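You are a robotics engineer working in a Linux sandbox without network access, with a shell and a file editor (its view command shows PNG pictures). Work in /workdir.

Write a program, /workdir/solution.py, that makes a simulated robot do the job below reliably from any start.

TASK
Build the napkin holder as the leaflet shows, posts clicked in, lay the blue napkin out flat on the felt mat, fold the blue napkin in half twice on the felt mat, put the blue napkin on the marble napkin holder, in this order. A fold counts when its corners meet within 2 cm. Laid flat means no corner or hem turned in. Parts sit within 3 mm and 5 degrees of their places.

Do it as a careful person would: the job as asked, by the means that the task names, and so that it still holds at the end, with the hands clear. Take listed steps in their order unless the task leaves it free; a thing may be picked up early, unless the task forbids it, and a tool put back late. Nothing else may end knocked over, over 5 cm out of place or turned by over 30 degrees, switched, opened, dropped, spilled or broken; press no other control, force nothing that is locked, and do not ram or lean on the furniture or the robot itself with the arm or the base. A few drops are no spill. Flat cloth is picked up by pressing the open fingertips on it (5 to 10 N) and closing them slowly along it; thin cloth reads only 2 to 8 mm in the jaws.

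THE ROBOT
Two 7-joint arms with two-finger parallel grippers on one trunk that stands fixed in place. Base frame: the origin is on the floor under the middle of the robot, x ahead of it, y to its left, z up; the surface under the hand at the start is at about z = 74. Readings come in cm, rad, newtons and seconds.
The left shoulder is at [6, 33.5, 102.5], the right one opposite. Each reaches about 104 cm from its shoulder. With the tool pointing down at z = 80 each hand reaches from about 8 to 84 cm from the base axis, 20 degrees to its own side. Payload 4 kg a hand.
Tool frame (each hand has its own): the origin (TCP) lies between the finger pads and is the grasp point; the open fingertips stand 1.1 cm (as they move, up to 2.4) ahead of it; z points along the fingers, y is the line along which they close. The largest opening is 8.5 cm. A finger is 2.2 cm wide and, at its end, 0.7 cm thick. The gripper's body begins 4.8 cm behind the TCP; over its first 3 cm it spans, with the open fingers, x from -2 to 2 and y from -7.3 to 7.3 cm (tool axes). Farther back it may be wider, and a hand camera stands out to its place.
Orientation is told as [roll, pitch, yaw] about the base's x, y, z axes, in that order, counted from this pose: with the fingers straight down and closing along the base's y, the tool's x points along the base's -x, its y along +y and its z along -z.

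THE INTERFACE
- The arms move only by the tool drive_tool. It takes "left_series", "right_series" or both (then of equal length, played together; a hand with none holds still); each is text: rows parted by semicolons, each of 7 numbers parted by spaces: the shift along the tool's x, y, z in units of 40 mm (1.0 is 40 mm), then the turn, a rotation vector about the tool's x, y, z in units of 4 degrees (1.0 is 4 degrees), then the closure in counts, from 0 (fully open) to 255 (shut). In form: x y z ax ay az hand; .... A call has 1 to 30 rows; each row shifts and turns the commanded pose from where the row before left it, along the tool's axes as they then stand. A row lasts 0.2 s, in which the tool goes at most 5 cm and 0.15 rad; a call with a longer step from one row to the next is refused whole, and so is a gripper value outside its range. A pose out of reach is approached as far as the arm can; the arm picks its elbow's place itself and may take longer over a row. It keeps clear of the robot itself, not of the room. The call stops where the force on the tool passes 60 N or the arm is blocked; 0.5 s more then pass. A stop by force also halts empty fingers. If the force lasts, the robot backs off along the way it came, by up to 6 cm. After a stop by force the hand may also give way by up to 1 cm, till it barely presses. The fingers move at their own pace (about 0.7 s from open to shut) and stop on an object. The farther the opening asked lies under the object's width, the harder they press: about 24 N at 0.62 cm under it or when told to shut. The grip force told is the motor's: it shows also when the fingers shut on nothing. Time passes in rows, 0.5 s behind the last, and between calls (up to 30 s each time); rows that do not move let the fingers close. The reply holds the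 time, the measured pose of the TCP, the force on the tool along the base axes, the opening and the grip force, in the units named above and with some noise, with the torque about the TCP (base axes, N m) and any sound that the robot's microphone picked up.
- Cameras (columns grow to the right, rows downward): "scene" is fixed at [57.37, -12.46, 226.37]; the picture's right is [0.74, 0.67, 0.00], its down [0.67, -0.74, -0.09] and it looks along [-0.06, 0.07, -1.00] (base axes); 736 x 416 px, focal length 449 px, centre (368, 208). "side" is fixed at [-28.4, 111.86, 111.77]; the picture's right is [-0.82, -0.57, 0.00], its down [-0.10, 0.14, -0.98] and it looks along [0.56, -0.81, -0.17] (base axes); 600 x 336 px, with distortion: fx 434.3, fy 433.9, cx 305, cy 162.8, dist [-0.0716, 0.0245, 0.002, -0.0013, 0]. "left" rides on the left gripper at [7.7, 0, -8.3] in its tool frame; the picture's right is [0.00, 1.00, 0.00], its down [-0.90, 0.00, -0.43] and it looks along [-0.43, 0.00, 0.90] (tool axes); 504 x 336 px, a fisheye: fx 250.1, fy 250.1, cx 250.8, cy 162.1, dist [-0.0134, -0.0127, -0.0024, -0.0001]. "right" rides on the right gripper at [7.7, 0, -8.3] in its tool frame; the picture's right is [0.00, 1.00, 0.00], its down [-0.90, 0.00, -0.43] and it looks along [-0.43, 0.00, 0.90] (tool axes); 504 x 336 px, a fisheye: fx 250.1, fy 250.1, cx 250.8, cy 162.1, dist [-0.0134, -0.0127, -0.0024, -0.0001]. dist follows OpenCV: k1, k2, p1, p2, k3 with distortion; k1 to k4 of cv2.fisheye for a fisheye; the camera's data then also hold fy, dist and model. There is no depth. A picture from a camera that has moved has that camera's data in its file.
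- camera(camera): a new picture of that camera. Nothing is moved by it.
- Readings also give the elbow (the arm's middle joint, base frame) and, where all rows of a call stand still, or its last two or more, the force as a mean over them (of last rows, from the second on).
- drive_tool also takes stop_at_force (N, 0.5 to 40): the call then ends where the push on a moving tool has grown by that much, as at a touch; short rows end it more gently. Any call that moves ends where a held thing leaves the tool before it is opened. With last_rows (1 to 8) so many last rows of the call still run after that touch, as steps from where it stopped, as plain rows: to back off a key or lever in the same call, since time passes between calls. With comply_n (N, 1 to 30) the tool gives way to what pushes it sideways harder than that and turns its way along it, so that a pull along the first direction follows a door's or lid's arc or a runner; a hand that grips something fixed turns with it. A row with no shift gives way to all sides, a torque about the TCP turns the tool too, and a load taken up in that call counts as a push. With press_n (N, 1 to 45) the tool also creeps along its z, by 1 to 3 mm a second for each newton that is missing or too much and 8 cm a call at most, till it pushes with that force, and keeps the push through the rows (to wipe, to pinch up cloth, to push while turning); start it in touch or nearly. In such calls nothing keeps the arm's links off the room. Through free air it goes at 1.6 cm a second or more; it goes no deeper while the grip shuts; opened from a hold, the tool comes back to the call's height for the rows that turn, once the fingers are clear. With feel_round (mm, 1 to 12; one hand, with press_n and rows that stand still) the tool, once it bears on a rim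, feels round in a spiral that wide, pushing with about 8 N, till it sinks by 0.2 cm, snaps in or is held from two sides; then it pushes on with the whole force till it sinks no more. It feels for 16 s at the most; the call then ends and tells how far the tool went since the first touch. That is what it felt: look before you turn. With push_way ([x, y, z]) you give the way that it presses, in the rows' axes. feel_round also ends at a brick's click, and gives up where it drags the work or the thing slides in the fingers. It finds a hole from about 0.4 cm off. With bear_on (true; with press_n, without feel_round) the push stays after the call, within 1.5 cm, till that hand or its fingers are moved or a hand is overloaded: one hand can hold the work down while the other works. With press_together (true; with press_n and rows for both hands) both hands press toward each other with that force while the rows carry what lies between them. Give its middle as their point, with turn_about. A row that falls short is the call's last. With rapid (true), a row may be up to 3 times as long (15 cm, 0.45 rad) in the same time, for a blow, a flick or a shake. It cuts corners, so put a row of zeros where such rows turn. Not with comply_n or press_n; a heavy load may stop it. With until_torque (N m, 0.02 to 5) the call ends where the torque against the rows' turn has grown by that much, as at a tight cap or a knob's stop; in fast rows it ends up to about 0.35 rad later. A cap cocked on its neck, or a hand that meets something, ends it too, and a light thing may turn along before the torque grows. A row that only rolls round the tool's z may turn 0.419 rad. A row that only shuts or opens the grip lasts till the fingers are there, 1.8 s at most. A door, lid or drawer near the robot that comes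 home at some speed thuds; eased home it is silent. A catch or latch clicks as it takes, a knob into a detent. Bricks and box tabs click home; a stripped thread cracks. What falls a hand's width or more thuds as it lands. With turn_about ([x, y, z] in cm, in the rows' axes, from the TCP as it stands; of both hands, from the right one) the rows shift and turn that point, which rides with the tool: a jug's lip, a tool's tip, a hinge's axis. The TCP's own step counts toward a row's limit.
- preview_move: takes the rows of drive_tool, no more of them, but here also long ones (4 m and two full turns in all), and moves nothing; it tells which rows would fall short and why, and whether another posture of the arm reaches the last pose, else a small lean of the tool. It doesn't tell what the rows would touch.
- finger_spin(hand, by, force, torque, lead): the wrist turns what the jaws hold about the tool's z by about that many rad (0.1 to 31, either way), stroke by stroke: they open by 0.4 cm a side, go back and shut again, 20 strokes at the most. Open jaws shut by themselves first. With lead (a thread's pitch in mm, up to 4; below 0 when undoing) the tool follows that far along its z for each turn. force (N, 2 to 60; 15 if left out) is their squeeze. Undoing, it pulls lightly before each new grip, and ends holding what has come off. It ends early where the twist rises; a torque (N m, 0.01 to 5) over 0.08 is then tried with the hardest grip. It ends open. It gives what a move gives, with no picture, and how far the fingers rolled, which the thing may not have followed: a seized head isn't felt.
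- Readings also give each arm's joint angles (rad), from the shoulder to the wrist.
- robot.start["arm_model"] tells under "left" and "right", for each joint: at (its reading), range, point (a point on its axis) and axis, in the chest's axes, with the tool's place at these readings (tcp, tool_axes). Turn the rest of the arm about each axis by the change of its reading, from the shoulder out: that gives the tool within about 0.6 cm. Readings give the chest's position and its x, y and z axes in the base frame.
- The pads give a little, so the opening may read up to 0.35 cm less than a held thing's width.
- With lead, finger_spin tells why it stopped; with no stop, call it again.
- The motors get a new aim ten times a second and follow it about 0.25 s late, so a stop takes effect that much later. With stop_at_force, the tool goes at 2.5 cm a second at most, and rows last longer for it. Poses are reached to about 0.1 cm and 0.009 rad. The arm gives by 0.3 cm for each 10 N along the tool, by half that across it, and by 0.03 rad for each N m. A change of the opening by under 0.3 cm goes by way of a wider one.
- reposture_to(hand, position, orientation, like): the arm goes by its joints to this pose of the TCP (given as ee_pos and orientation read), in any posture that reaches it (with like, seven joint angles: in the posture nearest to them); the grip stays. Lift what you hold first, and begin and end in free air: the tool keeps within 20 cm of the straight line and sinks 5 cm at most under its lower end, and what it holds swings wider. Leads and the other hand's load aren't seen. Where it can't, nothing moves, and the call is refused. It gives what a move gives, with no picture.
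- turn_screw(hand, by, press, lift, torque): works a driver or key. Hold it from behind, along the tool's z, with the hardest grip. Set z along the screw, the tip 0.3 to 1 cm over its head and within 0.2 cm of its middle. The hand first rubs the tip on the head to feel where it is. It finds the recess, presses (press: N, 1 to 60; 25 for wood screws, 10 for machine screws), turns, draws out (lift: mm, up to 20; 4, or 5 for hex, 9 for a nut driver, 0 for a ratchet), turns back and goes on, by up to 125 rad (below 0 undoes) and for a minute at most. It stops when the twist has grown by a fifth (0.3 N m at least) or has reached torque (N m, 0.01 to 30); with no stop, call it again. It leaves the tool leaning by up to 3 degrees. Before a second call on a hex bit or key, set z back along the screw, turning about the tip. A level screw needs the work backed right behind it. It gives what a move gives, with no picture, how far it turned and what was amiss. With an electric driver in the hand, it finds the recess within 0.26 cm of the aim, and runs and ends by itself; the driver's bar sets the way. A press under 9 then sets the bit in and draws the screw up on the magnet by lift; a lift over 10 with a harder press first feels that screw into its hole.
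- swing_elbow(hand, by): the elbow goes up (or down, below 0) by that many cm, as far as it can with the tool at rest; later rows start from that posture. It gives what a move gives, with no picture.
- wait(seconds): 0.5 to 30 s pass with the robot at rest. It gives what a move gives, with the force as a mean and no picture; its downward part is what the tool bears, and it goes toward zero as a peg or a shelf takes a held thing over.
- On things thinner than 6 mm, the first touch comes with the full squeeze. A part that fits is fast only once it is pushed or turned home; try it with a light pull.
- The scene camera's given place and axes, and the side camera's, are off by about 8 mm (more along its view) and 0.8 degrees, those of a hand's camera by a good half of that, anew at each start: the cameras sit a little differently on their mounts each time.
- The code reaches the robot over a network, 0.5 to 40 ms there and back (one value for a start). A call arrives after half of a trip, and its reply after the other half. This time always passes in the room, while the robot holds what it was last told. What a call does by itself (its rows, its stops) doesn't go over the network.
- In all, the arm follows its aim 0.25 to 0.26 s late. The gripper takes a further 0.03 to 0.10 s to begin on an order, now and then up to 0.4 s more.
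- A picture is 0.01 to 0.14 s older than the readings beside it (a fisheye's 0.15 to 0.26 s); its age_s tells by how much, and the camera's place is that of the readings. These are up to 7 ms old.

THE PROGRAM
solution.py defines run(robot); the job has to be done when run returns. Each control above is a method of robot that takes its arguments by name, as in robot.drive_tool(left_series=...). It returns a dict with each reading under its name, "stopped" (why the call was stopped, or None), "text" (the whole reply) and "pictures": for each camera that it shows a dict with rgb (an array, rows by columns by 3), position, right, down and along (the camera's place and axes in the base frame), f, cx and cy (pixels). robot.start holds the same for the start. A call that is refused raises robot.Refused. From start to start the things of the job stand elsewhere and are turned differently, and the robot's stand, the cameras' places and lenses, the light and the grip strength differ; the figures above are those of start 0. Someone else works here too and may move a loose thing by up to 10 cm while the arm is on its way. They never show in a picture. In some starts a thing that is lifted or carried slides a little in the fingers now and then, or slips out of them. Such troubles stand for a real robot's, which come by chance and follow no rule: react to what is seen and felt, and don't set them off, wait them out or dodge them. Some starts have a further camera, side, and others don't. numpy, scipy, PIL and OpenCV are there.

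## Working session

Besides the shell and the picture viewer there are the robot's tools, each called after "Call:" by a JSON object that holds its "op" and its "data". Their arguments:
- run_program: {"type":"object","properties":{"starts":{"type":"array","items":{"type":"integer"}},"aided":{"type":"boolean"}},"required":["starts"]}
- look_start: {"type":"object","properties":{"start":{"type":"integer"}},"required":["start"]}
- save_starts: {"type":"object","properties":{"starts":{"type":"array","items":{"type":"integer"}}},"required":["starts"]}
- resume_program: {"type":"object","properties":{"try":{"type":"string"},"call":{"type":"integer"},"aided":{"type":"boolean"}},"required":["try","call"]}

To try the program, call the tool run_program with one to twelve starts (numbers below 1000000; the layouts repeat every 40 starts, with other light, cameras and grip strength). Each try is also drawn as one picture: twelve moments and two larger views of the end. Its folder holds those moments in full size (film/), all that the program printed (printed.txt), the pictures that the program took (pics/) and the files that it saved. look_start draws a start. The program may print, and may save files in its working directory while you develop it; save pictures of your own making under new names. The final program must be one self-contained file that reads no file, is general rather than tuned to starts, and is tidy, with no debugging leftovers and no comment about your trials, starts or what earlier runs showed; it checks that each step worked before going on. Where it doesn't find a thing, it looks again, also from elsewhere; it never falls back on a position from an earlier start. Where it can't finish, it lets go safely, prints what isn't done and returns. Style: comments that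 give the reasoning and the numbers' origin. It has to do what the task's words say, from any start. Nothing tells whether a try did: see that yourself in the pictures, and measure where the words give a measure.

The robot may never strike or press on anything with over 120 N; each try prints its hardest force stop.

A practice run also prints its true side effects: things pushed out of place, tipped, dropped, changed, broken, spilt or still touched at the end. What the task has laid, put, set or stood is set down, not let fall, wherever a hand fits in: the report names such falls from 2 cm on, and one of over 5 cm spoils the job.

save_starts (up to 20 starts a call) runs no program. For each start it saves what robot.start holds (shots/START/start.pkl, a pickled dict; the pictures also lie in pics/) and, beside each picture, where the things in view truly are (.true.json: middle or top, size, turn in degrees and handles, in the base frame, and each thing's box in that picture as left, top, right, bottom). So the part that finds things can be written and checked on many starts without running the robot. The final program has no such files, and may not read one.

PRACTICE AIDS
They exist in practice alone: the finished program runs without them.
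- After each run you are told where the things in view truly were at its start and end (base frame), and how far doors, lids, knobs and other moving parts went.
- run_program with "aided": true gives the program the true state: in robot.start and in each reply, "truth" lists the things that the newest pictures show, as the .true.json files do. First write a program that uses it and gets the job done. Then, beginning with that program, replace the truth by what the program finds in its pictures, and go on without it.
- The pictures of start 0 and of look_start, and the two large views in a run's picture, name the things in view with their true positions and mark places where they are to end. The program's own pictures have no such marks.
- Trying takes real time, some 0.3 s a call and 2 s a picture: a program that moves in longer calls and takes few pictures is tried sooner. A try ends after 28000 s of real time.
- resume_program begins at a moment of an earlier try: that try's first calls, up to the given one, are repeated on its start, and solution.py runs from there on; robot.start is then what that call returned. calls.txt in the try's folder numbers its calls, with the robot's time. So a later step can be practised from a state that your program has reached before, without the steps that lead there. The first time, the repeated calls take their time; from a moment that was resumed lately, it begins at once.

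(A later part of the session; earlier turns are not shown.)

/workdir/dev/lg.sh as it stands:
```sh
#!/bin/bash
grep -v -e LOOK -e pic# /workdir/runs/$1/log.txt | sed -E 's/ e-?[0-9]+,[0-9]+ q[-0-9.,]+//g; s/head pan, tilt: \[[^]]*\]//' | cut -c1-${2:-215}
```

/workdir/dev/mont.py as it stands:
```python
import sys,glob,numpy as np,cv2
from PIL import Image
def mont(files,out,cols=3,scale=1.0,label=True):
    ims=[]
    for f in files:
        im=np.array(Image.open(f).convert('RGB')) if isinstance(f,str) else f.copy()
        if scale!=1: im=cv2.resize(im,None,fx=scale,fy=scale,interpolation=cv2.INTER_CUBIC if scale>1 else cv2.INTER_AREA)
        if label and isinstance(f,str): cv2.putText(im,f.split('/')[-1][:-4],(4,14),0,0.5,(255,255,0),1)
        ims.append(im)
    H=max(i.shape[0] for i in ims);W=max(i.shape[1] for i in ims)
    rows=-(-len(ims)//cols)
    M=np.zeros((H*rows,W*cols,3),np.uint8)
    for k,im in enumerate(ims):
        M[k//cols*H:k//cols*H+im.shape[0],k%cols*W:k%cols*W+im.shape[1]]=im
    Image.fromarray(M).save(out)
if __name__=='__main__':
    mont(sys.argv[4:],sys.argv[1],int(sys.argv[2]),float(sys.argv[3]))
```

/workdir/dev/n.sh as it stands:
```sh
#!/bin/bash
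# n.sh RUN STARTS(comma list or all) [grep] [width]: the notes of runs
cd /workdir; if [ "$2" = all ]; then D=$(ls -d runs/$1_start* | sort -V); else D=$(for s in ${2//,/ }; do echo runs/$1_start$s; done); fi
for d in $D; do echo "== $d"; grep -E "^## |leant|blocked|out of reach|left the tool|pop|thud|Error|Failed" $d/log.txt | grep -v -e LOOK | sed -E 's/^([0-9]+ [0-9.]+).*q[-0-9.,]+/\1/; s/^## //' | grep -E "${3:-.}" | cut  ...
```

```bash
cd /workdir && cat src/35_parts*
```

```text
# ---------------------------------------------------------------------------------------------
# Finding the mat and the brass parts. Their sizes are measured from close pictures.
# ---------------------------------------------------------------------------------------------

MAT_HALF = np.array([20.8, 21.3])
MARBLE_Z, MARBLE_HALF = 75.5, 13.0
SOCKET_Z, SOCKET_OFF = 76.8, 11.7  # a socket's rim, and its offset from the marble's middle
POST_HALF = 3.75
POST_IN_BLOCK_Z, POST_SEATED_Z, RAIL_SEATED_Z = 78.35, 79.5, 82.3  # heights of the parts' middles
# (place along the axis, radius): the pin that clicks in, the shaft, the collar, the rail's pin
POST_PROFILE = (((-3.75, 0.22), (-2.7, 0.44)), ((-2.73, 0.63), (-1.0, 0.53)), ((-1.0, 0.53), (2.2, 0.53)),
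                ((2.22, 0.72), (2.35, 0.72)), ((2.35, 0.34), (3.5, 0.34), (3.75, 0.15)))
CIRCLE = np.array([way(angle) for angle in np.arange(16) * math.pi / 8])


def turned_part(middle, axis, profile):
    """A lathe part as convex bodies, each given by points on its rims."""
    across = unit(np.cross(axis, UP if abs(axis[2]) < 0.7 else (1.0, 0.0, 0.0)))
    circle = CIRCLE @ np.array([across, np.cross(axis, across)])
    return [np.concatenate([middle + axis * s + circle * radius for s, radius in body]) for body in profile]


def socket_shape(xy):
    return turned_part(at(xy, 0), UP, [((MARBLE_Z, 0.9), (SOCKET_Z, 0.9))])


def post_shape(middle, axis=UP):
    return turned_part(middle, axis, POST_PROFILE)


def head_shape(middle):
    """The upper end of a standing post. The shaft is left out: it mirrors what lies round it."""
    return turned_part(middle, UP, POST_PROFILE[3:])


def rail_shape(middle, along):
    normal = unit(UP - along * along[2])
    ends = [middle + along * SOCKET_OFF * side for side in (-1, 1)]
    eyes = [turned_part(end, normal, [((-0.5, 0.85), (0.5, 0.85))])[0] for end in ends]
    corners = np.array([np.cross(normal, along) * a + normal * b for a in (-0.4, 0.4) for b in (-0.4, 0.4)])
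    stops = [middle + along * s for s in np.linspace(-11, 11, 9)]  # in pieces, as the fisheye bends it
    return eyes + [np.concatenate([a + corners, b + corners]) for a, b in zip(stops, stops[1:])]


def agreement(view, bodies, usable=None):
    """How well the outline of these bodies matches an outline of brass in the view: 1 at best."""
    outlines = [view.project(body) for body in bodies]
    pixels, size = np.concatenate(outlines), np.array(view.clear.shape[::-1])
    low, high = np.clip(pixels.min(0) - 9, 0, size).astype(int), np.clip(pixels.max(0) + 10, 0, size).astype(int)
    if min(high - low) < 6:
        return 0.0
    mask = np.zeros((high - low)[::-1] * 3, np.uint8)
    for outline in outlines:
        cv2.fillConvexPoly(mask, cv2.convexHull(np.round((outline - low) * 48 + 16).astype(np.int32)), 255, shift=4)
    mask = cv2.resize(mask, None, fx=1 / 3, fy=1 / 3, interpolation=cv2.INTER_AREA) / np.float32(255)
    window = np.s_[low[1]:high[1], low[0]:high[0]]
    mask = cv2.GaussianBlur(mask, (0, 0), 0.9)  # as soft as the picture
    edges = mask - cv2.GaussianBlur(mask, (0, 0), 3.2)
    seen = edges * (view.clear if usable is None else usable)[window]
    return float((seen * view.brass[window]).sum() / max((seen * mask).sum(), 0.4 * (edges * mask).sum(), 1.0))


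def best_fit(score, guess, steps):
    """The values near a guess that give the highest score, and that score."""
    guess, steps = np.array(guess, float), np.array(steps, float)
    start = np.vstack([np.zeros(len(guess)), np.eye(len(guess))])
    fit = minimize(lambda v: -score(guess + v * steps), start[0], method="Nelder-Mead",
                   options={"initial_simplex": start, "xatol": 0.03, "fatol": 1e-3, "maxfev": 70 * len(guess)})
    return guess + fit.x * steps, -float(fit.fun)


def brass_from_above(views, grid, z):
    """Brass on the level z. What several views see must show in all of them, which drops other levels."""
    flats = [view.flatten(view.brass, grid, z) for view in views]
    least = np.min([np.where(known, flat, 2) for flat, known in flats], axis=0)
    return np.where(least > 1, 0, least).astype(np.float32)


def spots(grid, image, sigma, count, least):
    """The middles of the strongest round spots."""
    score = (grid.blur(image, sigma) - grid.blur(image, 2.5 * sigma)) * 2
    cells = np.argwhere((score == ndimage.maximum_filter(score, int(3 * sigma / grid.step) | 1)) & (score > least))
    return [grid.place(cell) for cell in sorted(cells, key=lambda cell: -score[tuple(cell)])[:count]]


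def bars(grid, image, length, width, count, least):
    """The middles and headings of the strongest straight strips of this size."""
    half = int((length / 2 + 2.5) / grid.step)
    cells = (np.indices((2 * half + 1,) * 2).transpose(1, 2, 0) - half) * grid.step
    angles, scores = np.arange(0, math.pi, 0.7 * width / length), []
    for angle in angles:
        along, across = np.abs(cells @ way(angle)), np.abs(cells @ left_of(way(angle)))
        inside = (along < length / 2) & (across < width / 2)
        ends = (along > length / 2 + 0.3) & (along < length / 2 + 2.3) & (across < width / 2)
        flanks = (along < length / 2) & (across > width / 2 + 0.5) & (across < width / 2 + 1.3)
        kernel = inside / inside.sum() - 0.7 * flanks / flanks.sum() - 0.1 * ends / ends.sum()
        scores.append(cv2.filter2D(image, -1, kernel.astype(np.float32), borderType=cv2.BORDER_CONSTANT))
    score, angle_of, found = np.max(scores, axis=0), np.argmax(scores, axis=0), []
    while len(found) < count and score.max() > least:
        cell = np.unravel_index(np.argmax(score), score.shape)
        found.append(Frame(grid.place(cell), angles[angle_of[cell]]))
        local = np.abs(found[-1].local(grid.points()))
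        score[(local[..., 0] < length) & (local[..., 1] < 1.5)] = 0
    return found


def find_mat(view):
    """The felt: a speckled grey rectangle on smooth brown wood. None if it doesn't show."""
    grid = Grid(view.origin, 60, 0.25)
    colour, known = view.flatten(view.rgb, grid, MAT_Z)
    red, green, blue = grid.blur(colour, 0.2).transpose(2, 0, 1)
    grey = np.clip(1.6 - 8 * np.abs(red - blue) / (red + blue + 10), 0, 1)
    # The window's glare makes the wood grey too, but not speckled. Medians keep edges from counting.
    fine = np.abs(colour.mean(2) - grid.blur(colour.mean(2), 0.6)) / (green + 10)
    speckle = cv2.medianBlur(np.clip(fine * 2000, 0, 255).astype(np.uint8), 9).astype(np.float32)
    below = np.linalg.norm(grid.points() - view.origin[:2], axis=2) < 15
    felt = grey * np.clip(speckle / (np.percentile(speckle[below & known], 60) + 1) * 3 - 0.7, 0, 1)
    felt = np.where(known, felt - 0.5, 0)
    inner, sides = np.linspace(-0.9, 0.9, 19), CIRCLE[::4]
    edge = np.array([(side + left_of(side) * s) * MAT_HALF for side in sides for s in inner])
    normal = np.repeat(sides, len(inner), axis=0)
    area = np.array([(a, b) for a in inner[::3] for b in inner[::3]]) * MAT_HALF

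    def score(places, yaw, band):
        axes = np.array([way(yaw), left_of(way(yaw))])
        inside, outside, middle = (grid.sample(felt, places[..., None, :] + points @ axes).mean(-1)
                                   for points in (edge - normal * band, edge + normal * band, area))
        return inside - outside + middle

    places, yaws = Grid(view.origin, 25, 1.0).points().reshape(-1, 2), np.arange(-5, 6) * 4 * DEG
    scores = np.array([score(places, yaw, 1.3) for yaw in yaws])
    k, cell = np.unravel_index(scores.argmax(), scores.shape)
    (x, y, yaw), _ = best_fit(lambda v: score(v[:2], v[2], 0.3) + score(v[:2], v[2], 0.7),
                              (*places[cell], yaws[k]), (0.7, 0.7, 0.03))
    return Frame((x, y), yaw) if scores.max() > 0.7 else None


def find_socket(view, near, reach):
    grid = Grid(near, reach + 3, 0.1)
    for spot in spots(grid, brass_from_above([view], grid, SOCKET_Z - 0.6), 0.6, 3, 0.3):
        xy, score = best_fit(lambda v: agreement(view, socket_shape(v)), spot, (0.15, 0.15))
        if score > 0.5 and norm(xy - near) < reach:
            return xy
    return None


def find_holder(view):
    """The marble base from the square of its sockets, three of which must show."""
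    grid = Grid(view.origin, 50, 0.2)
    places = np.array(spots(grid, brass_from_above([view], grid, SOCKET_Z - 0.6), 0.6, 60, 0.3))
    pale, known = view.flatten(view.rgb.min(2), grid, MARBLE_Z)
    corners = np.array([(1, 1), (1, -1), (-1, -1), (-1, 1)]) * SOCKET_OFF
    squares = []
    for a in places:
        for b in places:
            if abs(norm(b - a) - 2 * SOCKET_OFF) < 1.5:
                frame = Frame((a + b + left_of(b - a)) / 2, wrap(heading(b - a), math.pi / 2))
                gaps = np.linalg.norm(frame.local(places)[:, None] - corners, axis=2)
                seen = gaps.min(0) < 1.6
                inner = [frame.place(*corner * share) for corner in corners for share in (0.2, 0.5, 0.8)]
                if seen.sum() >= 3 and np.median(grid.sample(pale, inner)) > 1.1 * np.median(pale[known]):
                    squares.append((np.minimum(gaps.min(0), 2.5).sum(), frame, places[gaps.argmin(0)][seen], corners[seen]))
    if not squares:
        return None
    _, frame, found, ideal = min(squares, key=lambda square: square[0])
    fit = least_squares(lambda v: (Frame(v, v[2]).local(found) - ideal).ravel(), (*frame.middle, frame.yaw),
                        loss="soft_l1", f_scale=0.2)
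    return Frame(fit.x, fit.x[2])


def find_standing_posts(views, near, reach, z):
    """The posts that stand with their middles at the height z within reach of a place."""
    grid, posts = Grid(near, reach + 3, 0.1), []
    for spot in spots(grid, brass_from_above(views, grid, z + 2.5), 0.5, 12, 0.25):
        xy, score = best_fit(lambda v: min(agreement(view, head_shape(at(v, z))) for view in views), spot, (0.15, 0.15))
        if score > 0.4 and norm(xy - near) < reach and all(norm(xy - other) > 1.5 for other in posts):
            posts.append(xy)
    return posts


def find_seated_post(view, near, reach):
    """From above, a post's head runs together with its socket, so both are fitted as one."""
    def score(xy):
        return agreement(view, socket_shape(xy) + post_shape(at(xy, POST_SEATED_Z)))

    fits = [best_fit(score, xy, (0.2, 0.2)) for xy in [near] + find_standing_posts([view], near, reach, POST_SEATED_Z)]
    xy, value = max(fits, key=lambda fit: fit[1])
    return xy if value > 0.5 and norm(xy - near) < reach else None


def find_rails(view, near, reach, z):
    """The level rails whose middles are at the height z within reach of a place."""
    grid, rails = Grid(near, reach + 14, 0.25), []
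    for bar in bars(grid, brass_from_above([view], grid, z), 25.0, 1.0, 3, 0.35):
        (x, y, yaw), score = best_fit(lambda v: agreement(view, rail_shape(at(v, z), at(way(v[2]), 0))),
                                      (*bar.middle, bar.yaw), (0.2, 0.2, 0.015))
        if score > 0.5 and norm((x, y) - near) < reach and all(norm((x, y) - rail.middle) > 1 for rail in rails):
            rails.append(Frame((x, y), yaw))
    return rails


def find_railed_holder(view, near):
    """The marble base from two rails that lie side by side at the height of their seats."""
    for a, b in itertools.combinations(find_rails(view, near, 26, RAIL_SEATED_Z), 2):
        ahead, left = a.local(b.middle)
        if abs(ahead) < 0.8 and abs(abs(left) - 2 * SOCKET_OFF) < 0.6 and abs(wrap(a.yaw - b.yaw, math.pi)) < 2 * DEG:
            return Frame((a.middle + b.middle) / 2, wrap(a.yaw + wrap(b.yaw - a.yaw, math.pi) / 2, math.pi))
    return None


def find_leaning_rails(views, near, reach):
    """Rails at any height and slope, from two views: each as its middle and its direction."""
    def along(v):
        return at(way(v[3]) * math.cos(v[4]), math.sin(v[4]))

    def score(v):
        return np.mean([agreement(view, rail_shape(v[:3], along(v))) for view in views])

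    grid, guesses, rails = Grid(near, reach + 14, 0.25), [], []
    for z in np.arange(76.0, 84.6, 0.7):
        for bar in bars(grid, brass_from_above(views[:1], grid, z), 23.0, 1.0, 2, 0.3):
            guesses += [np.array([*bar.middle, z, bar.yaw, slope]) for slope in np.arange(-16, 17, 4) * DEG]
    guesses.sort(key=score, reverse=True)
    for _ in range(3):
        if guesses:
            v, value = best_fit(score, guesses[0], (0.4, 0.4, 0.4, 0.03, 0.04))
            guesses = [guess for guess in guesses[1:] if norm(guess[:2] - v[:2]) > 5]
            if value > 0.5 and norm(v[:2] - near) < reach:
                rails.append((v[:3], along(v)))
    return rails


def find_lying_posts(views, near, reach, z):
    """Posts that lie on the level z, each as a frame that is headed from its foot to its head."""
    grid, posts = Grid(near, reach + 5, 0.15), []
    for bar in bars(grid, brass_from_above(views, grid, z + 0.7), 7.0, 1.2, 4, 0.3):
        def score(v):
            return np.mean([agreement(view, post_shape(at(v, z + 0.7), at(way(v[2]), 0))) for view in views])

        (x, y, yaw), value = max((best_fit(score, (*bar.middle, bar.yaw + half), (0.25, 0.25, 0.05))
                                  for half in (0, math.pi)), key=lambda fit: fit[1])
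        if value > 0.5 and norm((x, y) - near) < reach:
            posts.append((value, Frame((x, y), yaw)))
    return posts


def find_in_hand(view, shape, middle, axis, slides):
    """A held part's middle and axis in the tool's axes, from where they were when it was gripped.

    The pads keep it in their plane, but in that plane it may have slid or swung. None if it is gone.
    """
    position, axes = view.pose
    everywhere = np.ones_like(view.clear)
    across = np.cross((0.0, 1.0, 0.0), axis)

    def place(v):
        return middle + axis * v[0] + across * v[1] + (0, v[2], 0), turn((0, v[3], 0)) @ axis

    def score(v):
        new_middle, new_axis = place(v)
        doubt = 0.02 * math.hypot(v[1] / 0.4, v[2] / 0.15, v[3] / (3 * DEG))
        return agreement(view, shape(position + axes @ new_middle, axes @ new_axis), everywhere) - doubt

    guesses = sorted(((slide, shift, 0, 0) for slide in slides for shift in (-0.4, 0, 0.4)), key=score)[-2:]
    values, value = max((best_fit(score, guess, (0.2, 0.15, 0.05, 0.03)) for guess in guesses), key=lambda fit: fit[1])
    return place(values) if value > 0.4 else None
```

```bash
cd /workdir && dev/n.sh 074 9 . 220 | tail -32; sed -n '/^2[0-9] /,/^5[0-9] /p' runs/074_start9/log.txt | cut -c1-230 | head -60
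```

```text
== runs/074_start9
CAL right [0.19, 0.15, -0.47] [-0.14, -0.25, 0.22] 1.94
MAT [53.1, -12.92] -0.08 T[[52.8, -13.0, 74.5]]
HOLDER [48.5, -50.07] -0.09 T[[48.5, -50.0, 75.5]]
POSTS [[68.65, -54.1], [67.76, -37.85], [68.01, -43.31], [68.28, -48.69]] T[[67.6, -37.7, 78.3], [67.9, -43.2, 78.3], [68.2, -48.7, 78.3], [68.5, -54.2, 78.3]]
CLOSE [[67.68, -37.78]] T[67.6, -37.7, 78.3]
HELD [43.53, -55.06, 82.08] [-0.01, 0.01, 1.0] T[43.5, -55.0, 82.1]
SOCKET [36.73, -61.81] [36.78, -61.75]
45 69.2 stopped in row 14 (right hand): the held thing left the tool
INSERT False T[39.9, -56.4, 76.3]
LYING [(0.86, [39.7, -56.5], 196, 75.5), (0.82, [57.3, -28.9], 177, 74.5), (0.84, [40.1, -27.8], -4, 74.5), (0.83, [50.5, -28.5], 178, 74.5)] T[[39.9, -56.4, 76.3], [68.0, -43.2, 78.3], [68.3, -48.7, 78.3], [68.5, -54.2,
CLOSE [(0.82, [39.88, -56.5], 195)] T[39.9, -56.4, 76.3] T[-74.0, 93.0, 93.0, 93.0]
CLOSE [(0.91, [48.59, -50.33], 90)] T[48.5, -50.2, 76.3] T[-180.0, 93.0, 93.0, 93.0]
79 114.8 stopped in row 15 (right hand): the held thing left the tool
80 117.2 heard: thud
LYING [(0.82, [57.4, -28.9], 177, 74.5), (0.84, [40.0, -27.8], -3, 74.5), (0.83, [49.4, -28.4], 177, 74.5)] T[[88.6, -68.7, 0.7], [68.0, -43.2, 78.3], [68.3, -48.7, 78.3], [68.5, -54.2, 78.3]]
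CLOSE [(0.63, [39.65, -27.75], -5)] T[68.0, -43.2, 78.3] T[-90.0, 93.0, 93.0, 93.0]
LYING [(0.82, [57.2, -29.4], 175, 74.5), (0.83, [40.1, -27.9], -6, 74.5), (0.84, [51.0, -28.8], 176, 74.5)] T[[88.6, -68.7, 0.7], [68.0, -43.2, 78.3], [68.3, -48.7, 78.3], [68.5, -54.2, 78.3]]
CLOSE [] T[68.0, -43.2, 78.3] T[-90.0, 93.0, 93.0, 93.0]
LYING [(0.82, [57.2, -29.4], 176, 74.5), (0.84, [40.1, -27.9], -6, 74.5), (0.84, [51.0, -28.8], -5, 74.5)] T[[88.6, -68.7, 0.7], [68.0, -43.2, 78.3], [68.3, -48.7, 78.3], [68.5, -54.2, 78.3]]
CLOSE [(0.63, [39.62, -27.81], -6)] T[68.0, -43.2, 78.3] T[-90.0, 93.0, 93.0, 93.0]
LYING [(0.82, [57.3, -29.6], 175, 74.5), (0.84, [40.0, -27.9], 354, 74.5), (0.84, [51.7, -29.0], -6, 74.5)] T[[88.6, -68.7, 0.7], [68.0, -43.2, 78.3], [68.3, -48.7, 78.3], [68.5, -54.2, 78.3]]
CLOSE [(0.64, [39.72, -27.77], -6)] T[68.0, -43.2, 78.3] T[-90.0, 93.0, 93.0, 93.0]
END 149
20 33.7 (44) drive  | R [48.01, -13.17, 116.72] [-0.2, 19.8, 179.9] F[0.6, -0.7, -0.1] o8.51/0 e-31,144 q-0.3,0.2,1.3,-0.6 
21 34.7 (45) wait {'seconds': 0.5} | L [38.23, 43.79, 105.74] [0.2, 0.1, 179.8] F[0.6, 1.2, 0.3] o8.52/0 e34,144 q0.3,-0.0,1.3,0.4 | R [48.01, -13.16, 116.71] [-0.1, 19.8, -179.9] F[0.1, 0.3, 0.2] o8.51/0 e-32,144 q-0.3,0.2,1.3,-0
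## LOOK survey 22
22 pic#5 right ([[45.7, 23.0, 74.2], [51.2, 11.6, 74.1], [48.1, 22.0, 78.6], [52.6, 36.0, 74.1]], 0.18)
## MAT [53.1, -12.92] -0.08 T[[52.8, -13.0, 74.5]]
23 37.6 (48) drive  | R [50.81, -45.97, 104.3] [0.0, 9.9, -179.8] F[0.0, -0.4, -0.6] o8.51/0 e-36,143 q0.1,-0.1,1.1,0.4 
24 38.6 (49) wait {'seconds': 0.5} | L [38.23, 43.8, 105.74] [0.2, 0.1, 179.8] F[-0.4, -0.8, -0.6] o8.52/0 e34,144 q0.3,-0.0,1.3,0.4 | R [50.8, -45.93, 104.26] [0.2, 10.0, -179.8] F[-0.2, -0.3, -0.6] o8.51/0 e-36,143 q0.1,-0.1,1.1
## LOOK find_base 25
25 pic#6 right ([[45.7, 23.0, 74.2], [51.2, 11.6, 74.1], [48.1, 22.0, 78.6], [52.6, 36.0, 74.1]], 0.18)
## HOLDER [48.5, -50.07] -0.09 T[[48.5, -50.0, 75.5]]
26 42.2 (55) drive  | R [63.79, -44.18, 94.89] [0.0, 10.2, 179.7] F[-0.1, -0.7, 0.7] o8.51/0 e-38,137 q0.0,-0.1,1.0,0.2 
27 43.2 (56) wait {'seconds': 0.5} | L [38.23, 43.79, 105.74] [0.2, 0.1, 179.8] F[0.5, 0.0, -0.2] o8.52/0 e34,144 q0.3,-0.0,1.3,0.4 | R [63.77, -44.18, 94.96] [0.0, 10.2, 179.7] F[-0.4, -1.1, 1.3] o8.51/0 e-38,137 q0.0,-0.1,1.0,0.
## LOOK two_views 28
28 pic#7 right ([[45.7, 23.0, 74.2], [51.2, 11.6, 74.1], [48.1, 22.0, 78.6], [52.6, 36.0, 74.1]], 0.18)
29 44.2 (57) drive  | R [63.94, -51.23, 94.98] [-0.1, 10.2, 179.9] F[0.9, 0.5, 0.8] o8.51/0 e-42,135 q0.0,-0.1,1.1,0.4 
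30 45.2 (58) wait {'seconds': 0.5} | L [38.23, 43.81, 105.74] [0.2, 0.1, 179.8] F[0.4, -0.7, 0.2] o8.52/0 e34,144 q0.3,-0.0,1.3,0.4 | R [63.91, -51.32, 95.0] [0.1, 10.2, 179.8] F[0.5, -0.2, 0.1] o8.51/0 e-41,136 q0.0,-0.1,1.1,0.4 
## LOOK two_views 31
31 pic#8 right ([[45.7, 23.0, 74.2], [51.2, 11.6, 74.1], [48.1, 22.0, 78.6], [52.6, 36.0, 74.1]], 0.18)
## POSTS [[68.65, -54.1], [67.76, -37.85], [68.01, -43.31], [68.28, -48.69]] T[[67.6, -37.7, 78.3], [67.9, -43.2, 78.3], [68.2, -48.7, 78.3], [68.5, -54.2, 78.3]]
32 49.3 (63) drive  | R [67.82, -37.8, 89.99] [0.0, -15.1, -55.2] F[0.6, 0.3, -0.4] o3.04/0 e-38,132 q-0.3,0.5,1.1,1.9 
33 50.2 (64) drive  | R [67.71, -37.95, 85.69] [0.0, -15.2, -55.1] F[0.8, 0.8, -0.1] o3.04/0 e-38,131 q-0.3,0.6,1.0,1.8 
34 51.2 (64) wait {'seconds': 0.5} | L [38.23, 43.81, 105.74] [0.2, 0.1, 179.8] F[-0.5, 0.5, -0.5] o8.52/0 e34,144 q0.3,-0.0,1.3,0.4 | R [67.7, -37.97, 85.72] [0.1, -15.2, -55.1] F[-0.6, -0.1, -0.9] o3.04/0 e-38,131 q-0.3,0.6,1.0,
## LOOK take_standing 35
35 pic#9 right ([[45.7, 23.0, 74.2], [51.2, 11.6, 74.1], [48.1, 22.0, 78.6], [52.6, 36.0, 74.1]], 0.18)
## CLOSE [[67.68, -37.78]] T[67.6, -37.7, 78.3]
36 52.0 (66) drive  | R [67.64, -37.86, 85.15] [0.0, -15.1, -55.1] F[1.1, 0.0, 0.4] o3.04/0 e-38,131 q-0.3,0.6,1.0,1.8 
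37 52.7 (66) drive  | R [67.74, -37.81, 85.04] [0.0, -15.1, -55.1] F[-0.3, 0.3, 0.2] o3.04/0 e-37,131 q-0.3,0.6,1.0,1.8 
38 54.8 (67) drive  | R [67.57, -37.55, 78.82] [0.1, -15.2, -55.1] F[-0.1, -0.5, -0.1] o3.04/0 e-37,128 q-0.3,0.6,0.8,1.7 
39 55.9 (69) drive  | R [67.63, -37.45, 78.85] [0.2, -15.1, -55.1] F[-1.0, 1.1, 3.0] o1.36/32 e-37,128 q-0.3,0.6,0.8,1.7 
40 58.6 (72) drive {'stop_at_force': 12} | R [67.79, -37.82, 81.72] [0.1, -15.2, -55.1] F[0.3, 0.4, -0.6] o1.36/32 e-37,129 q-0.3,0.6,0.9,1.8 
41 59.9 (74) drive  | R [60.2, -44.9, 81.57] [0.2, -15.2, -55.1] F[-1.2, 0.3, 0.5] o1.36/32 e-42,133 q-0.3,0.6,0.7,1.8 
42 64.8 (80) drive  | R [43.61, -55.18, 82.57] [0.1, -15.2, 124.9] F[1.1, -0.4, -0.5] o1.36/32 e-45,133 q0.3,-0.3,1.1,-0.1 
43 65.8 (81) wait {'seconds': 0.5} | L [38.24, 43.8, 105.74] [0.2, 0.1, 179.8] F[1.0, 0.2, -0.8] o8.52/0 e34,144 q0.3,-0.0,1.3,0.4 | R [43.6, -55.21, 82.63] [0.0, -15.1, 125.1] F[0.1, 0.6, 0.0] o1.36/32 e-45,133 q0.3,-0.3,1.1,-0.1
## LOOK set_post 44
44 pic#10 right ([[45.7, 23.0, 74.2], [51.2, 11.6, 74.1], [48.1, 22.0, 78.6], [52.6, 36.0, 74.1]], 0.18)
## HELD [43.53, -55.06, 82.08] [-0.01, 0.01, 1.0] T[43.5, -55.0, 82.1]
## SOCKET [36.73, -61.81] [36.78, -61.75]
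45 69.2 (87) drive  | R [43.68, -54.91, 82.14] [1.6, -13.2, -133.9] F[0.6, 0.8, 0.6] o0.00/23 e-42,137 q0.0,0.3,0.8,1.0 stopped in row 14 (right hand): the held thing left the tool
## INSERT False T[39.9, -56.4, 76.3]
46 70.5 (88) drive  | R [43.66, -54.97, 82.19] [1.6, -13.2, -134.4] F[0.7, 0.3, 0.0] o3.01/0 e-42,137 q0.0,0.3,0.8,1.0 
47 71.6 (88) drive  | R [43.43, -54.99, 90.1] [1.7, -13.1, -134.5] F[-0.6, 0.3, 0.5] o3.01/0 e-41,139 q0.0,0.3,1.0,1.0 
48 73.7 (90) drive  | R [45.51, -44.17, 99.92] [-0.3, 10.3, 179.4] F[0.4, -0.2, 0.1] o8.52/0 e-36,144 q0.0,-0.1,1.0,0.4 
49 74.7 (90) wait {'seconds': 0.5} | L [38.23, 43.81, 105.74] [0.2, 0.1, 179.8] F[-0.3, 0.1, -0.4] o8.52/0 e34,144 q0.3,-0.0,1.3,0.4 | R [45.53, -44.22, 99.91] [-0.3, 10.2, 179.4] F[-0.2, 0.1, 0.3] o8.52/0 e-35,144 q0.0,-0.1,1.0,0
## LOOK two_views 50
50 pic#11 right ([[45.7, 23.0, 74.2], [51.2, 11.6, 74.1], [48.1, 22.0, 78.6], [52.6, 36.0, 74.1]], 0.18)
```

```bash
cd /workdir && sed -n '/^7[0-9] /p;/^8[01] /p' runs/074_start9/log.txt | grep -v wait | cut -c1-200; dev/n.sh 074 4 . 250 | tail -42 | cut -c1-210; grep -c "left the tool" runs/074_start*/log.txt; for r in runs/0[2-4]*_start0 runs/0[2-4]*_start8 runs/0[2-4]*_start10 runs/0[2-4]*_start4; do echo $r $(grep -c "left the tool" $r/log.txt 2>/dev/null) $(grep -c INSERT $r/log.txt 2>/dev/null); done | awk '$3>0'
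```

```text
71 pic#14 right ([[45.7, 23.0, 74.2], [51.2, 11.6, 74.1], [48.1, 22.0, 78.6], [52.6, 36.0, 74.1]], 0.18)
72 104.8 (123) drive  | R [48.79, -47.65, 80.09] [-0.1, 45.3, 89.8] F[0.0, -0.5, -0.2] o3.02/0 e-7,122 q1.0,-0.1,0.5,-1.6 
73 105.5 (124) drive  | R [48.63, -47.63, 80.08] [-0.1, 45.2, 89.8] F[0.1, -0.1, 0.1] o3.02/0 e-7,122 q1.0,-0.1,0.5,-1.6 
74 107.3 (126) drive {'stop_at_force': 3} | R [48.54, -47.74, 78.04] [0.0, 45.2, 89.8] F[0.8, -0.3, 0.7] o3.02/0 e-7,120 q1.0,-0.1,0.5,-1.6 stopped in row 6 (right hand): FORCE
75 108.0 (126) drive  | R [48.54, -47.72, 78.13] [-0.1, 45.2, 89.8] F[-0.7, 0.6, 0.4] o3.02/0 e-7,120 q1.0,-0.1,0.5,-1.6 
76 109.3 (127) drive  | R [48.54, -47.72, 78.13] [-0.1, 45.2, 89.8] F[-0.4, -0.4, 0.6] o1.30/31 e-7,120 q1.0,-0.1,0.5,-1.6 
77 110.3 (128) drive  | R [48.48, -47.64, 81.92] [-0.1, 45.1, 89.8] F[-0.1, 0.6, -1.5] o1.30/32 e-7,123 q1.0,-0.1,0.6,-1.6 
78 111.4 (129) drive  | R [48.4, -50.18, 85.84] [0.2, 44.7, 90.0] F[-0.5, 0.2, -0.4] o1.30/32 e-9,126 q1.1,-0.1,0.6,-1.5 
79 114.8 (132) drive  | R [48.37, -50.07, 85.97] [42.9, -14.4, -164.9] F[-0.1, 0.0, -0.2] o0.02/25 e-19,133 q0.6,0.6,0.7,-0.2 stopped in row 15 (right hand): the held thing left the tool
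80 117.2 (134) drive  | R [44.37, -57.2, 84.77] [-0.3, -45.1, -89.8] F[-0.1, 0.3, 0.0] o0.02/24 e-27,135 q0.4,1.0,0.6,0.7 heard: thud
pushed 1.66 False
INSERT False T[65.1, -57.2, 78.2]
HELD [58.53, -50.04, 81.92] [0.02, 0.01, 1.0] T[58.4, -50.0, 83.1]
SOCKET [65.29, -56.81] [65.3, -56.72]
depth 1.95 False
pushed 2.98 False
INSERT False T[65.2, -57.1, 79.3]
HELD [58.7, -50.06, 84.62] [0.02, 0.02, 1.0] T[58.6, -50.0, 85.6]
SOCKET [65.29, -56.84] [65.3, -56.72]
depth 1.78 False
pushed 2.86 False
INSERT False T[65.2, -56.9, 79.3]
LYING [(0.89, [53.5, -45.4], 306, 75.5), (0.8, [48.3, -24.3], 1, 74.5), (0.84, [59.2, -23.9], 183, 74.5)] T[[41.8, -56.7, 79.5], [41.8, -33.3, 79.5], [65.2, -33.3, 79.5], [53.5, -45.3, 76.3]]
CLOSE [(0.88, [53.47, -45.38], 306)] T[53.5, -45.3, 76.3] T[16.0, 14.0, 81.0, 35.0]
CLOSE [(0.91, [53.46, -45.23], 91)] T[53.5, -45.1, 76.3] T[16.0, 14.0, 81.0, -179.0]
HELD [57.61, -54.2, 82.27] [-0.0, 0.01, 1.0] T[57.6, -54.1, 82.4]
SOCKET [65.19, -56.63] [65.3, -56.72]
depth 0.14 False
felt 0.71 False
pushed 1.31 False
INSERT False T[65.4, -56.5, 81.1]
HELD [57.39, -54.19, 85.72] [-0.0, 0.03, 1.0] T[57.4, -54.0, 85.8]
SOCKET [65.17, -56.62] [65.3, -56.72]
depth 0.14 False
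felt 0.77 False
pushed 1.72 False
INSERT False T[65.0, -56.7, 80.7]
HELD [57.44, -54.03, 86.18] [-0.0, 0.02, 1.0] T[57.4, -53.8, 86.3]
SOCKET [65.22, -56.65] [65.3, -56.72]
depth 0.19 False
felt 0.78 False
pushed 1.46 False
INSERT False T[64.8, -56.2, 80.9]
LYING [(0.81, [48.4, -24.3], 0, 74.5), (0.83, [58.7, -23.9], 183, 74.5)] T[[41.8, -56.7, 79.5], [41.8, -33.3, 79.5], [65.2, -33.3, 79.5], [53.3, -44.7, 79.3]]
CLOSE [] T[65.2, -33.3, 79.5] T[16.0, 15.0, 81.0, 46.0]
LYING [(0.81, [48.4, -24.3], 0, 74.5), (0.84, [58.6, -23.9], 183, 74.5)] T[[41.8, -56.7, 79.5], [41.8, -33.3, 79.5], [65.2, -33.3, 79.5], [53.3, -44.7, 79.3]]
CLOSE [] T[65.2, -33.3, 79.5] T[16.0, 15.0, 81.0, 46.0]
LYING [(0.8, [48.4, -24.3], 1, 74.5), (0.83, [58.7, -23.9], 183, 74.5)] T[[41.8, -56.7, 79.5], [41.8, -33.3, 79.5], [65.2, -33.3, 79.5], [53.3, -44.7, 79.3]]
CLOSE [] T[65.2, -33.3, 79.5] T[16.0, 15.0, 81.0, 46.0]
LYING [(0.81, [48.3, -24.3], 0, 74.5), (0.84, [58.8, -23.9], 183, 74.5)] T[[41.8, -56.7, 79.5], [41.8, -33.3, 79.5], [65.2, -33.3, 79.5], [53.3, -44.7, 79.3]]
CLOSE [] T[65.2, -33.3, 79.5] T[16.0, 15.0, 81.0, 46.0]
END 284
runs/074_start0/log.txt:2
runs/074_start1/log.txt:2
runs/074_start10/log.txt:1
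runs/074_start11/log.txt:0
runs/074_start12/log.txt:0
runs/074_start2/log.txt:0
runs/074_start4/log.txt:0
runs/074_start5/log.txt:0
runs/074_start6/log.txt:0
runs/074_start7/log.txt:0
runs/074_start8/log.txt:3
runs/074_start9/log.txt:2
runs/043_start0 1 4
runs/045_start0 0 7
```

```bash
cd /workdir && grep -n "" runs/074_start4/log.txt | grep -v -e wait -e LOOK -e "pic#" | awk -F: '$1>135 && $1<235' | cut -d: -f2- | sed -E 's/\([0-9]+\) drive//; s/ e-?[0-9]+,[0-9]+ q[-0-9.,]+//' | cut -c1-250 | head -64
```

```text
100 135.1   | R [65.01, -44.34, 81.92] [0.2, -15.3, -54.5] F[0.1, 0.9, -0.5] o1.36/20 head pan, tilt: [-0.122, 0.929]
101 136.2   | R [58.28, -40.05, 82.7] [-0.3, -15.0, -54.4] F[0.0, 0.4, 0.3] o1.36/20 head pan, tilt: [-0.122, 0.929]
## HELD [58.31, -40.12, 82.24] [0.0, 0.0, 1.0] T[58.3, -40.1, 82.3]
## SOCKET [65.18, -33.27] [65.07, -33.32]
104 138.2   | R [58.24, -39.86, 82.28] [-0.3, -14.9, -54.3] F[-0.3, 0.5, -0.6] o1.36/20 head pan, tilt: [-0.122, 0.929]
105 140.9   | R [64.94, -33.29, 81.8] [-0.3, -14.9, -54.4] F[1.0, 0.0, -0.8] o1.36/20 head pan, tilt: [-0.122, 0.929]
106 141.6   | R [65.16, -33.12, 81.72] [-0.1, -14.6, -54.4] F[0.8, -0.2, -0.6] o1.36/19 head pan, tilt: [-0.122, 0.929]
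107 143.6  {'stop_at_force': 6} | R [65.17, -33.2, 79.83] [0.0, -14.6, -54.5] F[0.1, -1.1, -1.5] o1.36/20 head pan, tilt: [-0.122, 0.929] / heard: snap / stopped in row 7 (right hand): FORCE
## depth 1.16 True
108 144.3   | R [65.17, -33.2, 79.83] [0.0, -14.5, -54.5] F[-0.2, 0.3, -3.1] o1.36/20 head pan, tilt: [-0.122, 0.929]
109 145.4  {'stop_at_force': 3} | R [65.17, -33.2, 79.83] [0.0, -14.5, -54.5] F[-0.8, -1.3, -0.8] o1.36/20 head pan, tilt: [-0.122, 0.929] / stopped in row 3 (right hand): FORCE
## INSERT True T[65.2, -33.3, 79.5]
110 146.5   | R [65.17, -33.21, 79.84] [0.0, -14.5, -54.5] F[-0.2, 0.7, 0.0] o3.04/0 head pan, tilt: [-0.122, 0.929]
111 148.0   | R [65.15, -33.24, 89.94] [0.0, -14.5, -54.5] F[0.4, 0.0, -0.5] o3.04/0 head pan, tilt: [-0.122, 0.929]
112 151.8   | R [68.61, -38.88, 95.02] [0.2, 10.0, -179.2] F[-0.4, 0.0, -0.6] o8.48/0 head pan, tilt: [-0.122, 0.929]
115 154.6   | R [68.48, -45.89, 95.25] [0.2, 10.0, -179.1] F[-0.3, 0.6, -0.1] o8.48/0 head pan, tilt: [-0.122, 0.929]
## POSTS [[71.49, -49.92]] T[[41.8, -56.7, 79.5], [41.8, -33.3, 79.5], [65.2, -33.3, 79.5], [71.4, -49.9, 78.3]]
118 159.7   | R [71.8, -49.83, 89.76] [-0.3, -14.8, -54.3] F[0.3, 0.4, -0.4] o2.98/0 head pan, tilt: [-0.122, 0.929]
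119 160.6   | R [71.49, -49.79, 85.62] [-0.2, -14.9, -54.5] F[0.5, 0.0, 0.4] o2.98/0 head pan, tilt: [-0.122, 0.929]
## CLOSE [[71.4, -49.9]] T[71.4, -49.9, 78.3]
122 162.5   | R [71.27, -49.89, 85.07] [0.2, -15.2, -54.6] F[-0.3, -0.5, 0.0] o2.98/0 head pan, tilt: [-0.122, 0.929]
123 163.2   | R [71.47, -49.9, 85.16] [0.2, -15.2, -54.6] F[-0.6, 0.3, 0.4] o2.98/0 head pan, tilt: [-0.122, 0.929]
124 164.7   | R [71.46, -49.94, 78.79] [0.2, -15.2, -54.6] F[-0.2, 0.1, -0.2] o2.98/0 head pan, tilt: [-0.122, 0.929]
125 166.0   | R [71.47, -49.94, 78.8] [0.2, -15.2, -54.6] F[0.4, 0.1, 0.2] o1.33/19 head pan, tilt: [-0.122, 0.929]
126 167.9  {'stop_at_force': 12} | R [71.3, -49.91, 81.88] [0.2, -15.2, -54.6] F[0.7, -0.1, -0.6] o1.33/20 head pan, tilt: [-0.122, 0.929]
127 169.1   | R [65.03, -49.92, 81.81] [0.2, -15.3, -54.6] F[-0.5, 0.3, -1.1] o1.33/20 head pan, tilt: [-0.122, 0.929]
128 171.8   | R [58.25, -50.01, 82.47] [0.5, -14.9, -144.8] F[0.2, -0.3, -0.7] o1.33/20 head pan, tilt: [-0.122, 0.929]
## HELD [58.45, -50.03, 82.01] [0.01, 0.02, 1.0] T[58.4, -50.0, 82.0]
## SOCKET [65.31, -56.79] [65.3, -56.72]
131 175.7   | R [58.41, -50.19, 82.29] [0.2, -13.8, -54.4] F[0.6, -1.1, -0.3] o1.33/20 head pan, tilt: [-0.122, 0.929]
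132 177.7   | R [65.24, -56.92, 82.02] [0.2, -13.6, -54.6] F[0.1, -0.2, -1.5] o1.33/20 head pan, tilt: [-0.122, 0.929]
133 178.4   | R [65.24, -56.92, 81.98] [0.2, -13.7, -54.6] F[-0.4, 0.1, 1.6] o1.33/20 head pan, tilt: [-0.122, 0.929]
134 179.6  {'stop_at_force': 6} | R [65.25, -57.1, 81.78] [0.3, -14.0, -54.7] F[-0.2, 0.1, -0.6] o1.33/20 head pan, tilt: [-0.122, 0.929] / stopped in row 4 (right hand): FORCE
## depth -0.75 False
135 185.1  {'press_n': 12, 'feel_round': 4, 'push_way': [0.23609490998486923, 1.6180827872236674e-17, 0.9717300002980439]} | R [65.25, -57.23, 79.37] [-0.2, -10.0, -54.2] F[-0.7, 0.9, 1.3] o1.33/20 the right tool went since the first touch: [0.04, -0
## felt 1.66 False
136 186.6  {'stop_at_force': 15} | R [65.25, -57.24, 79.37] [0.0, -9.9, -54.1] F[-0.1, -0.4, 0.2] o1.33/20 head pan, tilt: [-0.122, 0.929] / stopped in row 4 (right hand): FORCE
## pushed 1.66 False
137 187.3   | R [65.29, -57.3, 79.37] [0.0, -9.9, -54.1] F[0.5, 0.6, 0.3] o1.33/20 head pan, tilt: [-0.122, 0.929]
138 189.6  {'stop_at_force': 3} | R [65.21, -57.36, 80.07] [0.0, -9.9, -54.1] F[0.2, 0.2, -1.0] o1.33/20 head pan, tilt: [-0.122, 0.929]
## INSERT False T[65.1, -57.2, 78.2]
139 190.7   | R [65.27, -57.35, 82.81] [0.0, -9.9, -54.1] F[0.3, 0.5, -0.2] o1.33/20 head pan, tilt: [-0.122, 0.929]
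140 193.4   | R [58.39, -49.96, 84.96] [0.0, -15.1, -144.4] F[-0.6, 1.3, -1.2] o1.33/20 head pan, tilt: [-0.122, 0.929]
## HELD [58.53, -50.04, 81.92] [0.02, 0.01, 1.0] T[58.4, -50.0, 83.1]
## SOCKET [65.29, -56.81] [65.3, -56.72]
143 197.3   | R [58.52, -50.19, 84.66] [-0.2, -14.1, -54.5] F[-0.3, -0.1, -0.6] o1.33/20 head pan, tilt: [-0.122, 0.929]
144 199.4   | R [65.38, -57.06, 84.32] [-0.2, -14.1, -54.6] F[0.3, 0.8, -1.5] o1.33/19 head pan, tilt: [-0.122, 0.929]
145 200.9   | R [65.28, -56.97, 84.3] [-0.2, -14.1, -54.6] F[-0.5, 0.6, -0.7] o1.33/20 head pan, tilt: [-0.122, 0.929]
146 202.3   | R [65.29, -56.98, 84.39] [0.1, -13.7, -54.7] F[0.2, -0.1, -0.7] o1.33/20 head pan, tilt: [-0.122, 0.929]
147 203.1   | R [65.16, -57.05, 84.49] [0.1, -13.7, -54.2] F[0.5, -1.2, -0.3] o1.33/20 head pan, tilt: [-0.122, 0.929]
148 205.0  {'stop_at_force': 6} | R [65.14, -57.05, 81.63] [0.1, -13.7, -54.2] F[0.4, -0.1, -0.8] o1.33/20 head pan, tilt: [-0.122, 0.929]
## depth 1.95 False
149 206.3  {'stop_at_force': 15} | R [65.27, -57.09, 80.6] [0.1, -13.7, -54.2] F[-0.9, 0.9, 0.0] o1.33/20 head pan, tilt: [-0.122, 0.929]
## pushed 2.98 False
150 207.0   | R [65.32, -57.2, 80.55] [0.1, -13.7, -54.2] F[0.2, -0.1, -0.6] o1.33/20 head pan, tilt: [-0.122, 0.929]
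151 208.5  {'stop_at_force': 3} | R [65.29, -57.16, 81.25] [0.1, -13.7, -54.2] F[0.2, -0.6, -0.7] o1.33/20 head pan, tilt: [-0.122, 0.929]
## INSERT False T[65.2, -57.1, 79.3]
152 209.7   | R [65.17, -57.18, 83.93] [0.1, -13.7, -54.2] F[-1.0, -0.1, -0.7] o1.33/20 head pan, tilt: [-0.122, 0.929]
153 212.4   | R [58.56, -49.94, 87.5] [0.3, -15.3, -144.7] F[-0.7, 0.7, -1.3] o1.33/20 head pan, tilt: [-0.122, 0.929]
## HELD [58.7, -50.06, 84.62] [0.02, 0.02, 1.0] T[58.6, -50.0, 85.6]
## SOCKET [65.29, -56.84] [65.3, -56.72]
156 216.4   | R [58.64, -50.2, 84.5] [-0.2, -13.9, -54.6] F[0.2, -0.3, 0.0] o1.33/20 head pan, tilt: [-0.122, 0.929]
157 218.4   | R [65.23, -56.95, 84.06] [-0.2, -14.2, -54.7] F[-0.2, 0.3, -0.7] o1.33/20 head pan, tilt: [-0.122, 0.929]
158 219.2   | R [65.24, -56.96, 84.16] [0.1, -14.0, -54.8] F[0.2, 0.0, -0.6] o1.33/20 head pan, tilt: [-0.122, 0.929]
```

View /workdir/runs/074_start4/film.png

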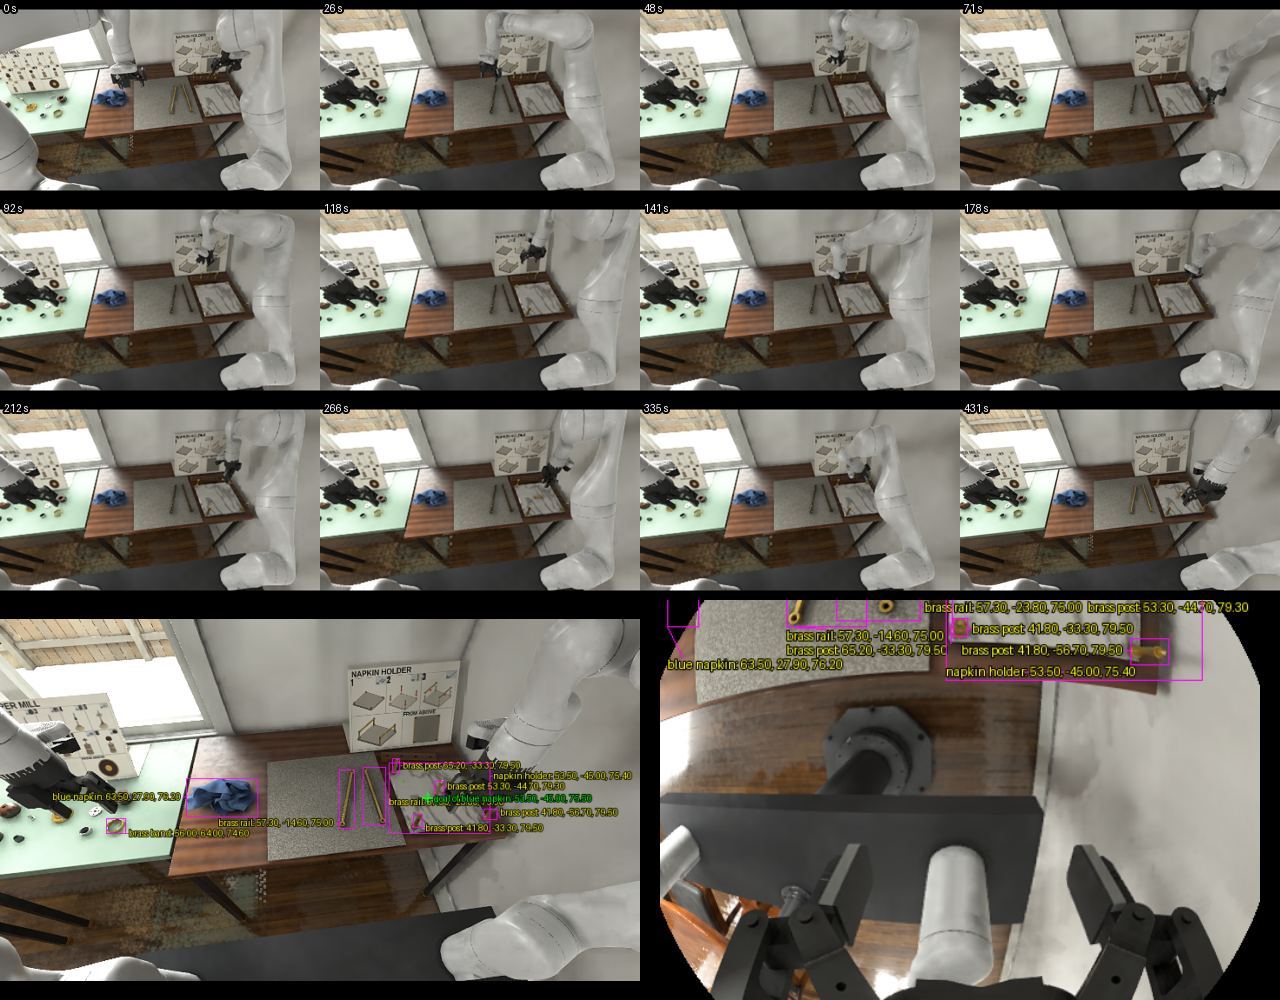

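```bash
cd /workdir && grep -E "^(12[5-9]|13[0-8]) " runs/074_start4/log.txt | grep -v pic | grep -o -E "^[0-9]+|e-?[0-9]+,[0-9]+ q[-0-9.,]+" | paste -s -d' ' | cut -c1-900; cat dev/ld.py | head -40; grep -h "^134 \|^135 " runs/074_start4/calls.txt | cut -c1-600; ls shots | head -30
```

```text
125 e-41,125 q-0.1,0.4,0.8,2.1 126 e-41,127 q-0.1,0.4,0.9,2.2 127 e-41,132 q-0.1,0.4,0.7,2.1 128 e-36,128 q0.3,-0.0,1.2,0.9 129 e34,145 q0.2,-0.0,1.3,0.4 e-36,128 q0.3,-0.0,1.2,0.9 131 e-42,135 q-0.1,0.4,0.6,2.1 132 e-46,129 q-0.2,0.4,0.8,2.3 133 e-46,129 q-0.2,0.4,0.8,2.3 134 e-46,130 q-0.2,0.4,0.8,2.3 135 e-48,127 q-0.2,0.3,0.9,2.3 136 e-48,127 q-0.2,0.3,0.9,2.3 137 e-48,127 q-0.2,0.3,0.9,2.3 138 e-48,128 q-0.2,0.3,0.9,2.3
import pickle,cv2,glob,sys,numpy as np
sys.path.insert(0,'/workdir/dev')
from mont import mont
def load(d):
    P=pickle.load(open(d+'/pics.pkl','rb'))
    for p in P:
        p['rgb']=cv2.imdecode(p['rgb'],1); p['pic']['rgb']=p['rgb']
    return P
def show(d,ns,out='tmp/a.png',cols=3,scale=1,crop=None):
    P=load(d); ims=[]
    for p in P:
        if ns is None or p['n'] in ns:
            im=p['rgb'].copy()
            if crop: im=im[crop[1]:crop[3],crop[0]:crop[2]]
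            if im.shape[1]>504: im=cv2.resize(im,(504,int(im.shape[0]*504/im.shape[1])),interpolation=cv2.INTER_AREA)
            im=cv2.resize(im,None,fx=scale,fy=scale,interpolation=cv2.INTER_CUBIC if scale>=1 else cv2.INTER_AREA)
            cv2.putText(im,'%d %s'%(p['n'],p['cam']),(4,14),0,0.5,(255,255,0),1); ims.append(im)
    mont(ims,out,cols)
def tags(d):
    T={}
    for l in open(d+'/log.txt'):
        if l.startswith('## LOOK'):
            w=l.split(); T[int(w[-1])]='_'.join(w[2:-1])
    return T
def tagged(d):
    T=tags(d); P=load(d)
    for p in P: p['tag']=T.get(p['n'],'')
    return P
def sheet(dirs,want,out='tmp/a.png',scale=0.62,cols=None):
    ims=[]
    for d in dirs:
        P=tagged(d)
        for w in want:
            tag,cam,k=(w.split(':')+['',''])[:3]
            Q=[p for p in P if p['tag']==tag and (not cam or p['cam']==cam)]
            im=Q[int(k or 0)]['rgb'].copy() if len(Q)>int(k or 0) else np.zeros((336,504,3),np.uint8)
            if im.shape[1]>504: im=np.ascontiguousarray(im[40:376,116:620]) if im.shape[0]>400 else np.ascontiguousarray(im[:,48:552])
            im=cv2.resize(im,None,fx=scale,fy=scale,interpolation=cv2.INTER_AREA if scale<1 else cv2.INTER_CUBIC)
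            cv2.putText(im,d.split('start')[-1]+' '+w,(4,14),0,0.45,(255,255,0),1); ims.append(im)
    mont(ims,out,cols or len(want))
134 179.6 s drive_tool
135 185.1 s drive_tool
0
1
10
11
12
13
14
15
16
17
18
19
2
20
21
22
23
24
25
3
4
5
6
7
8
9
```

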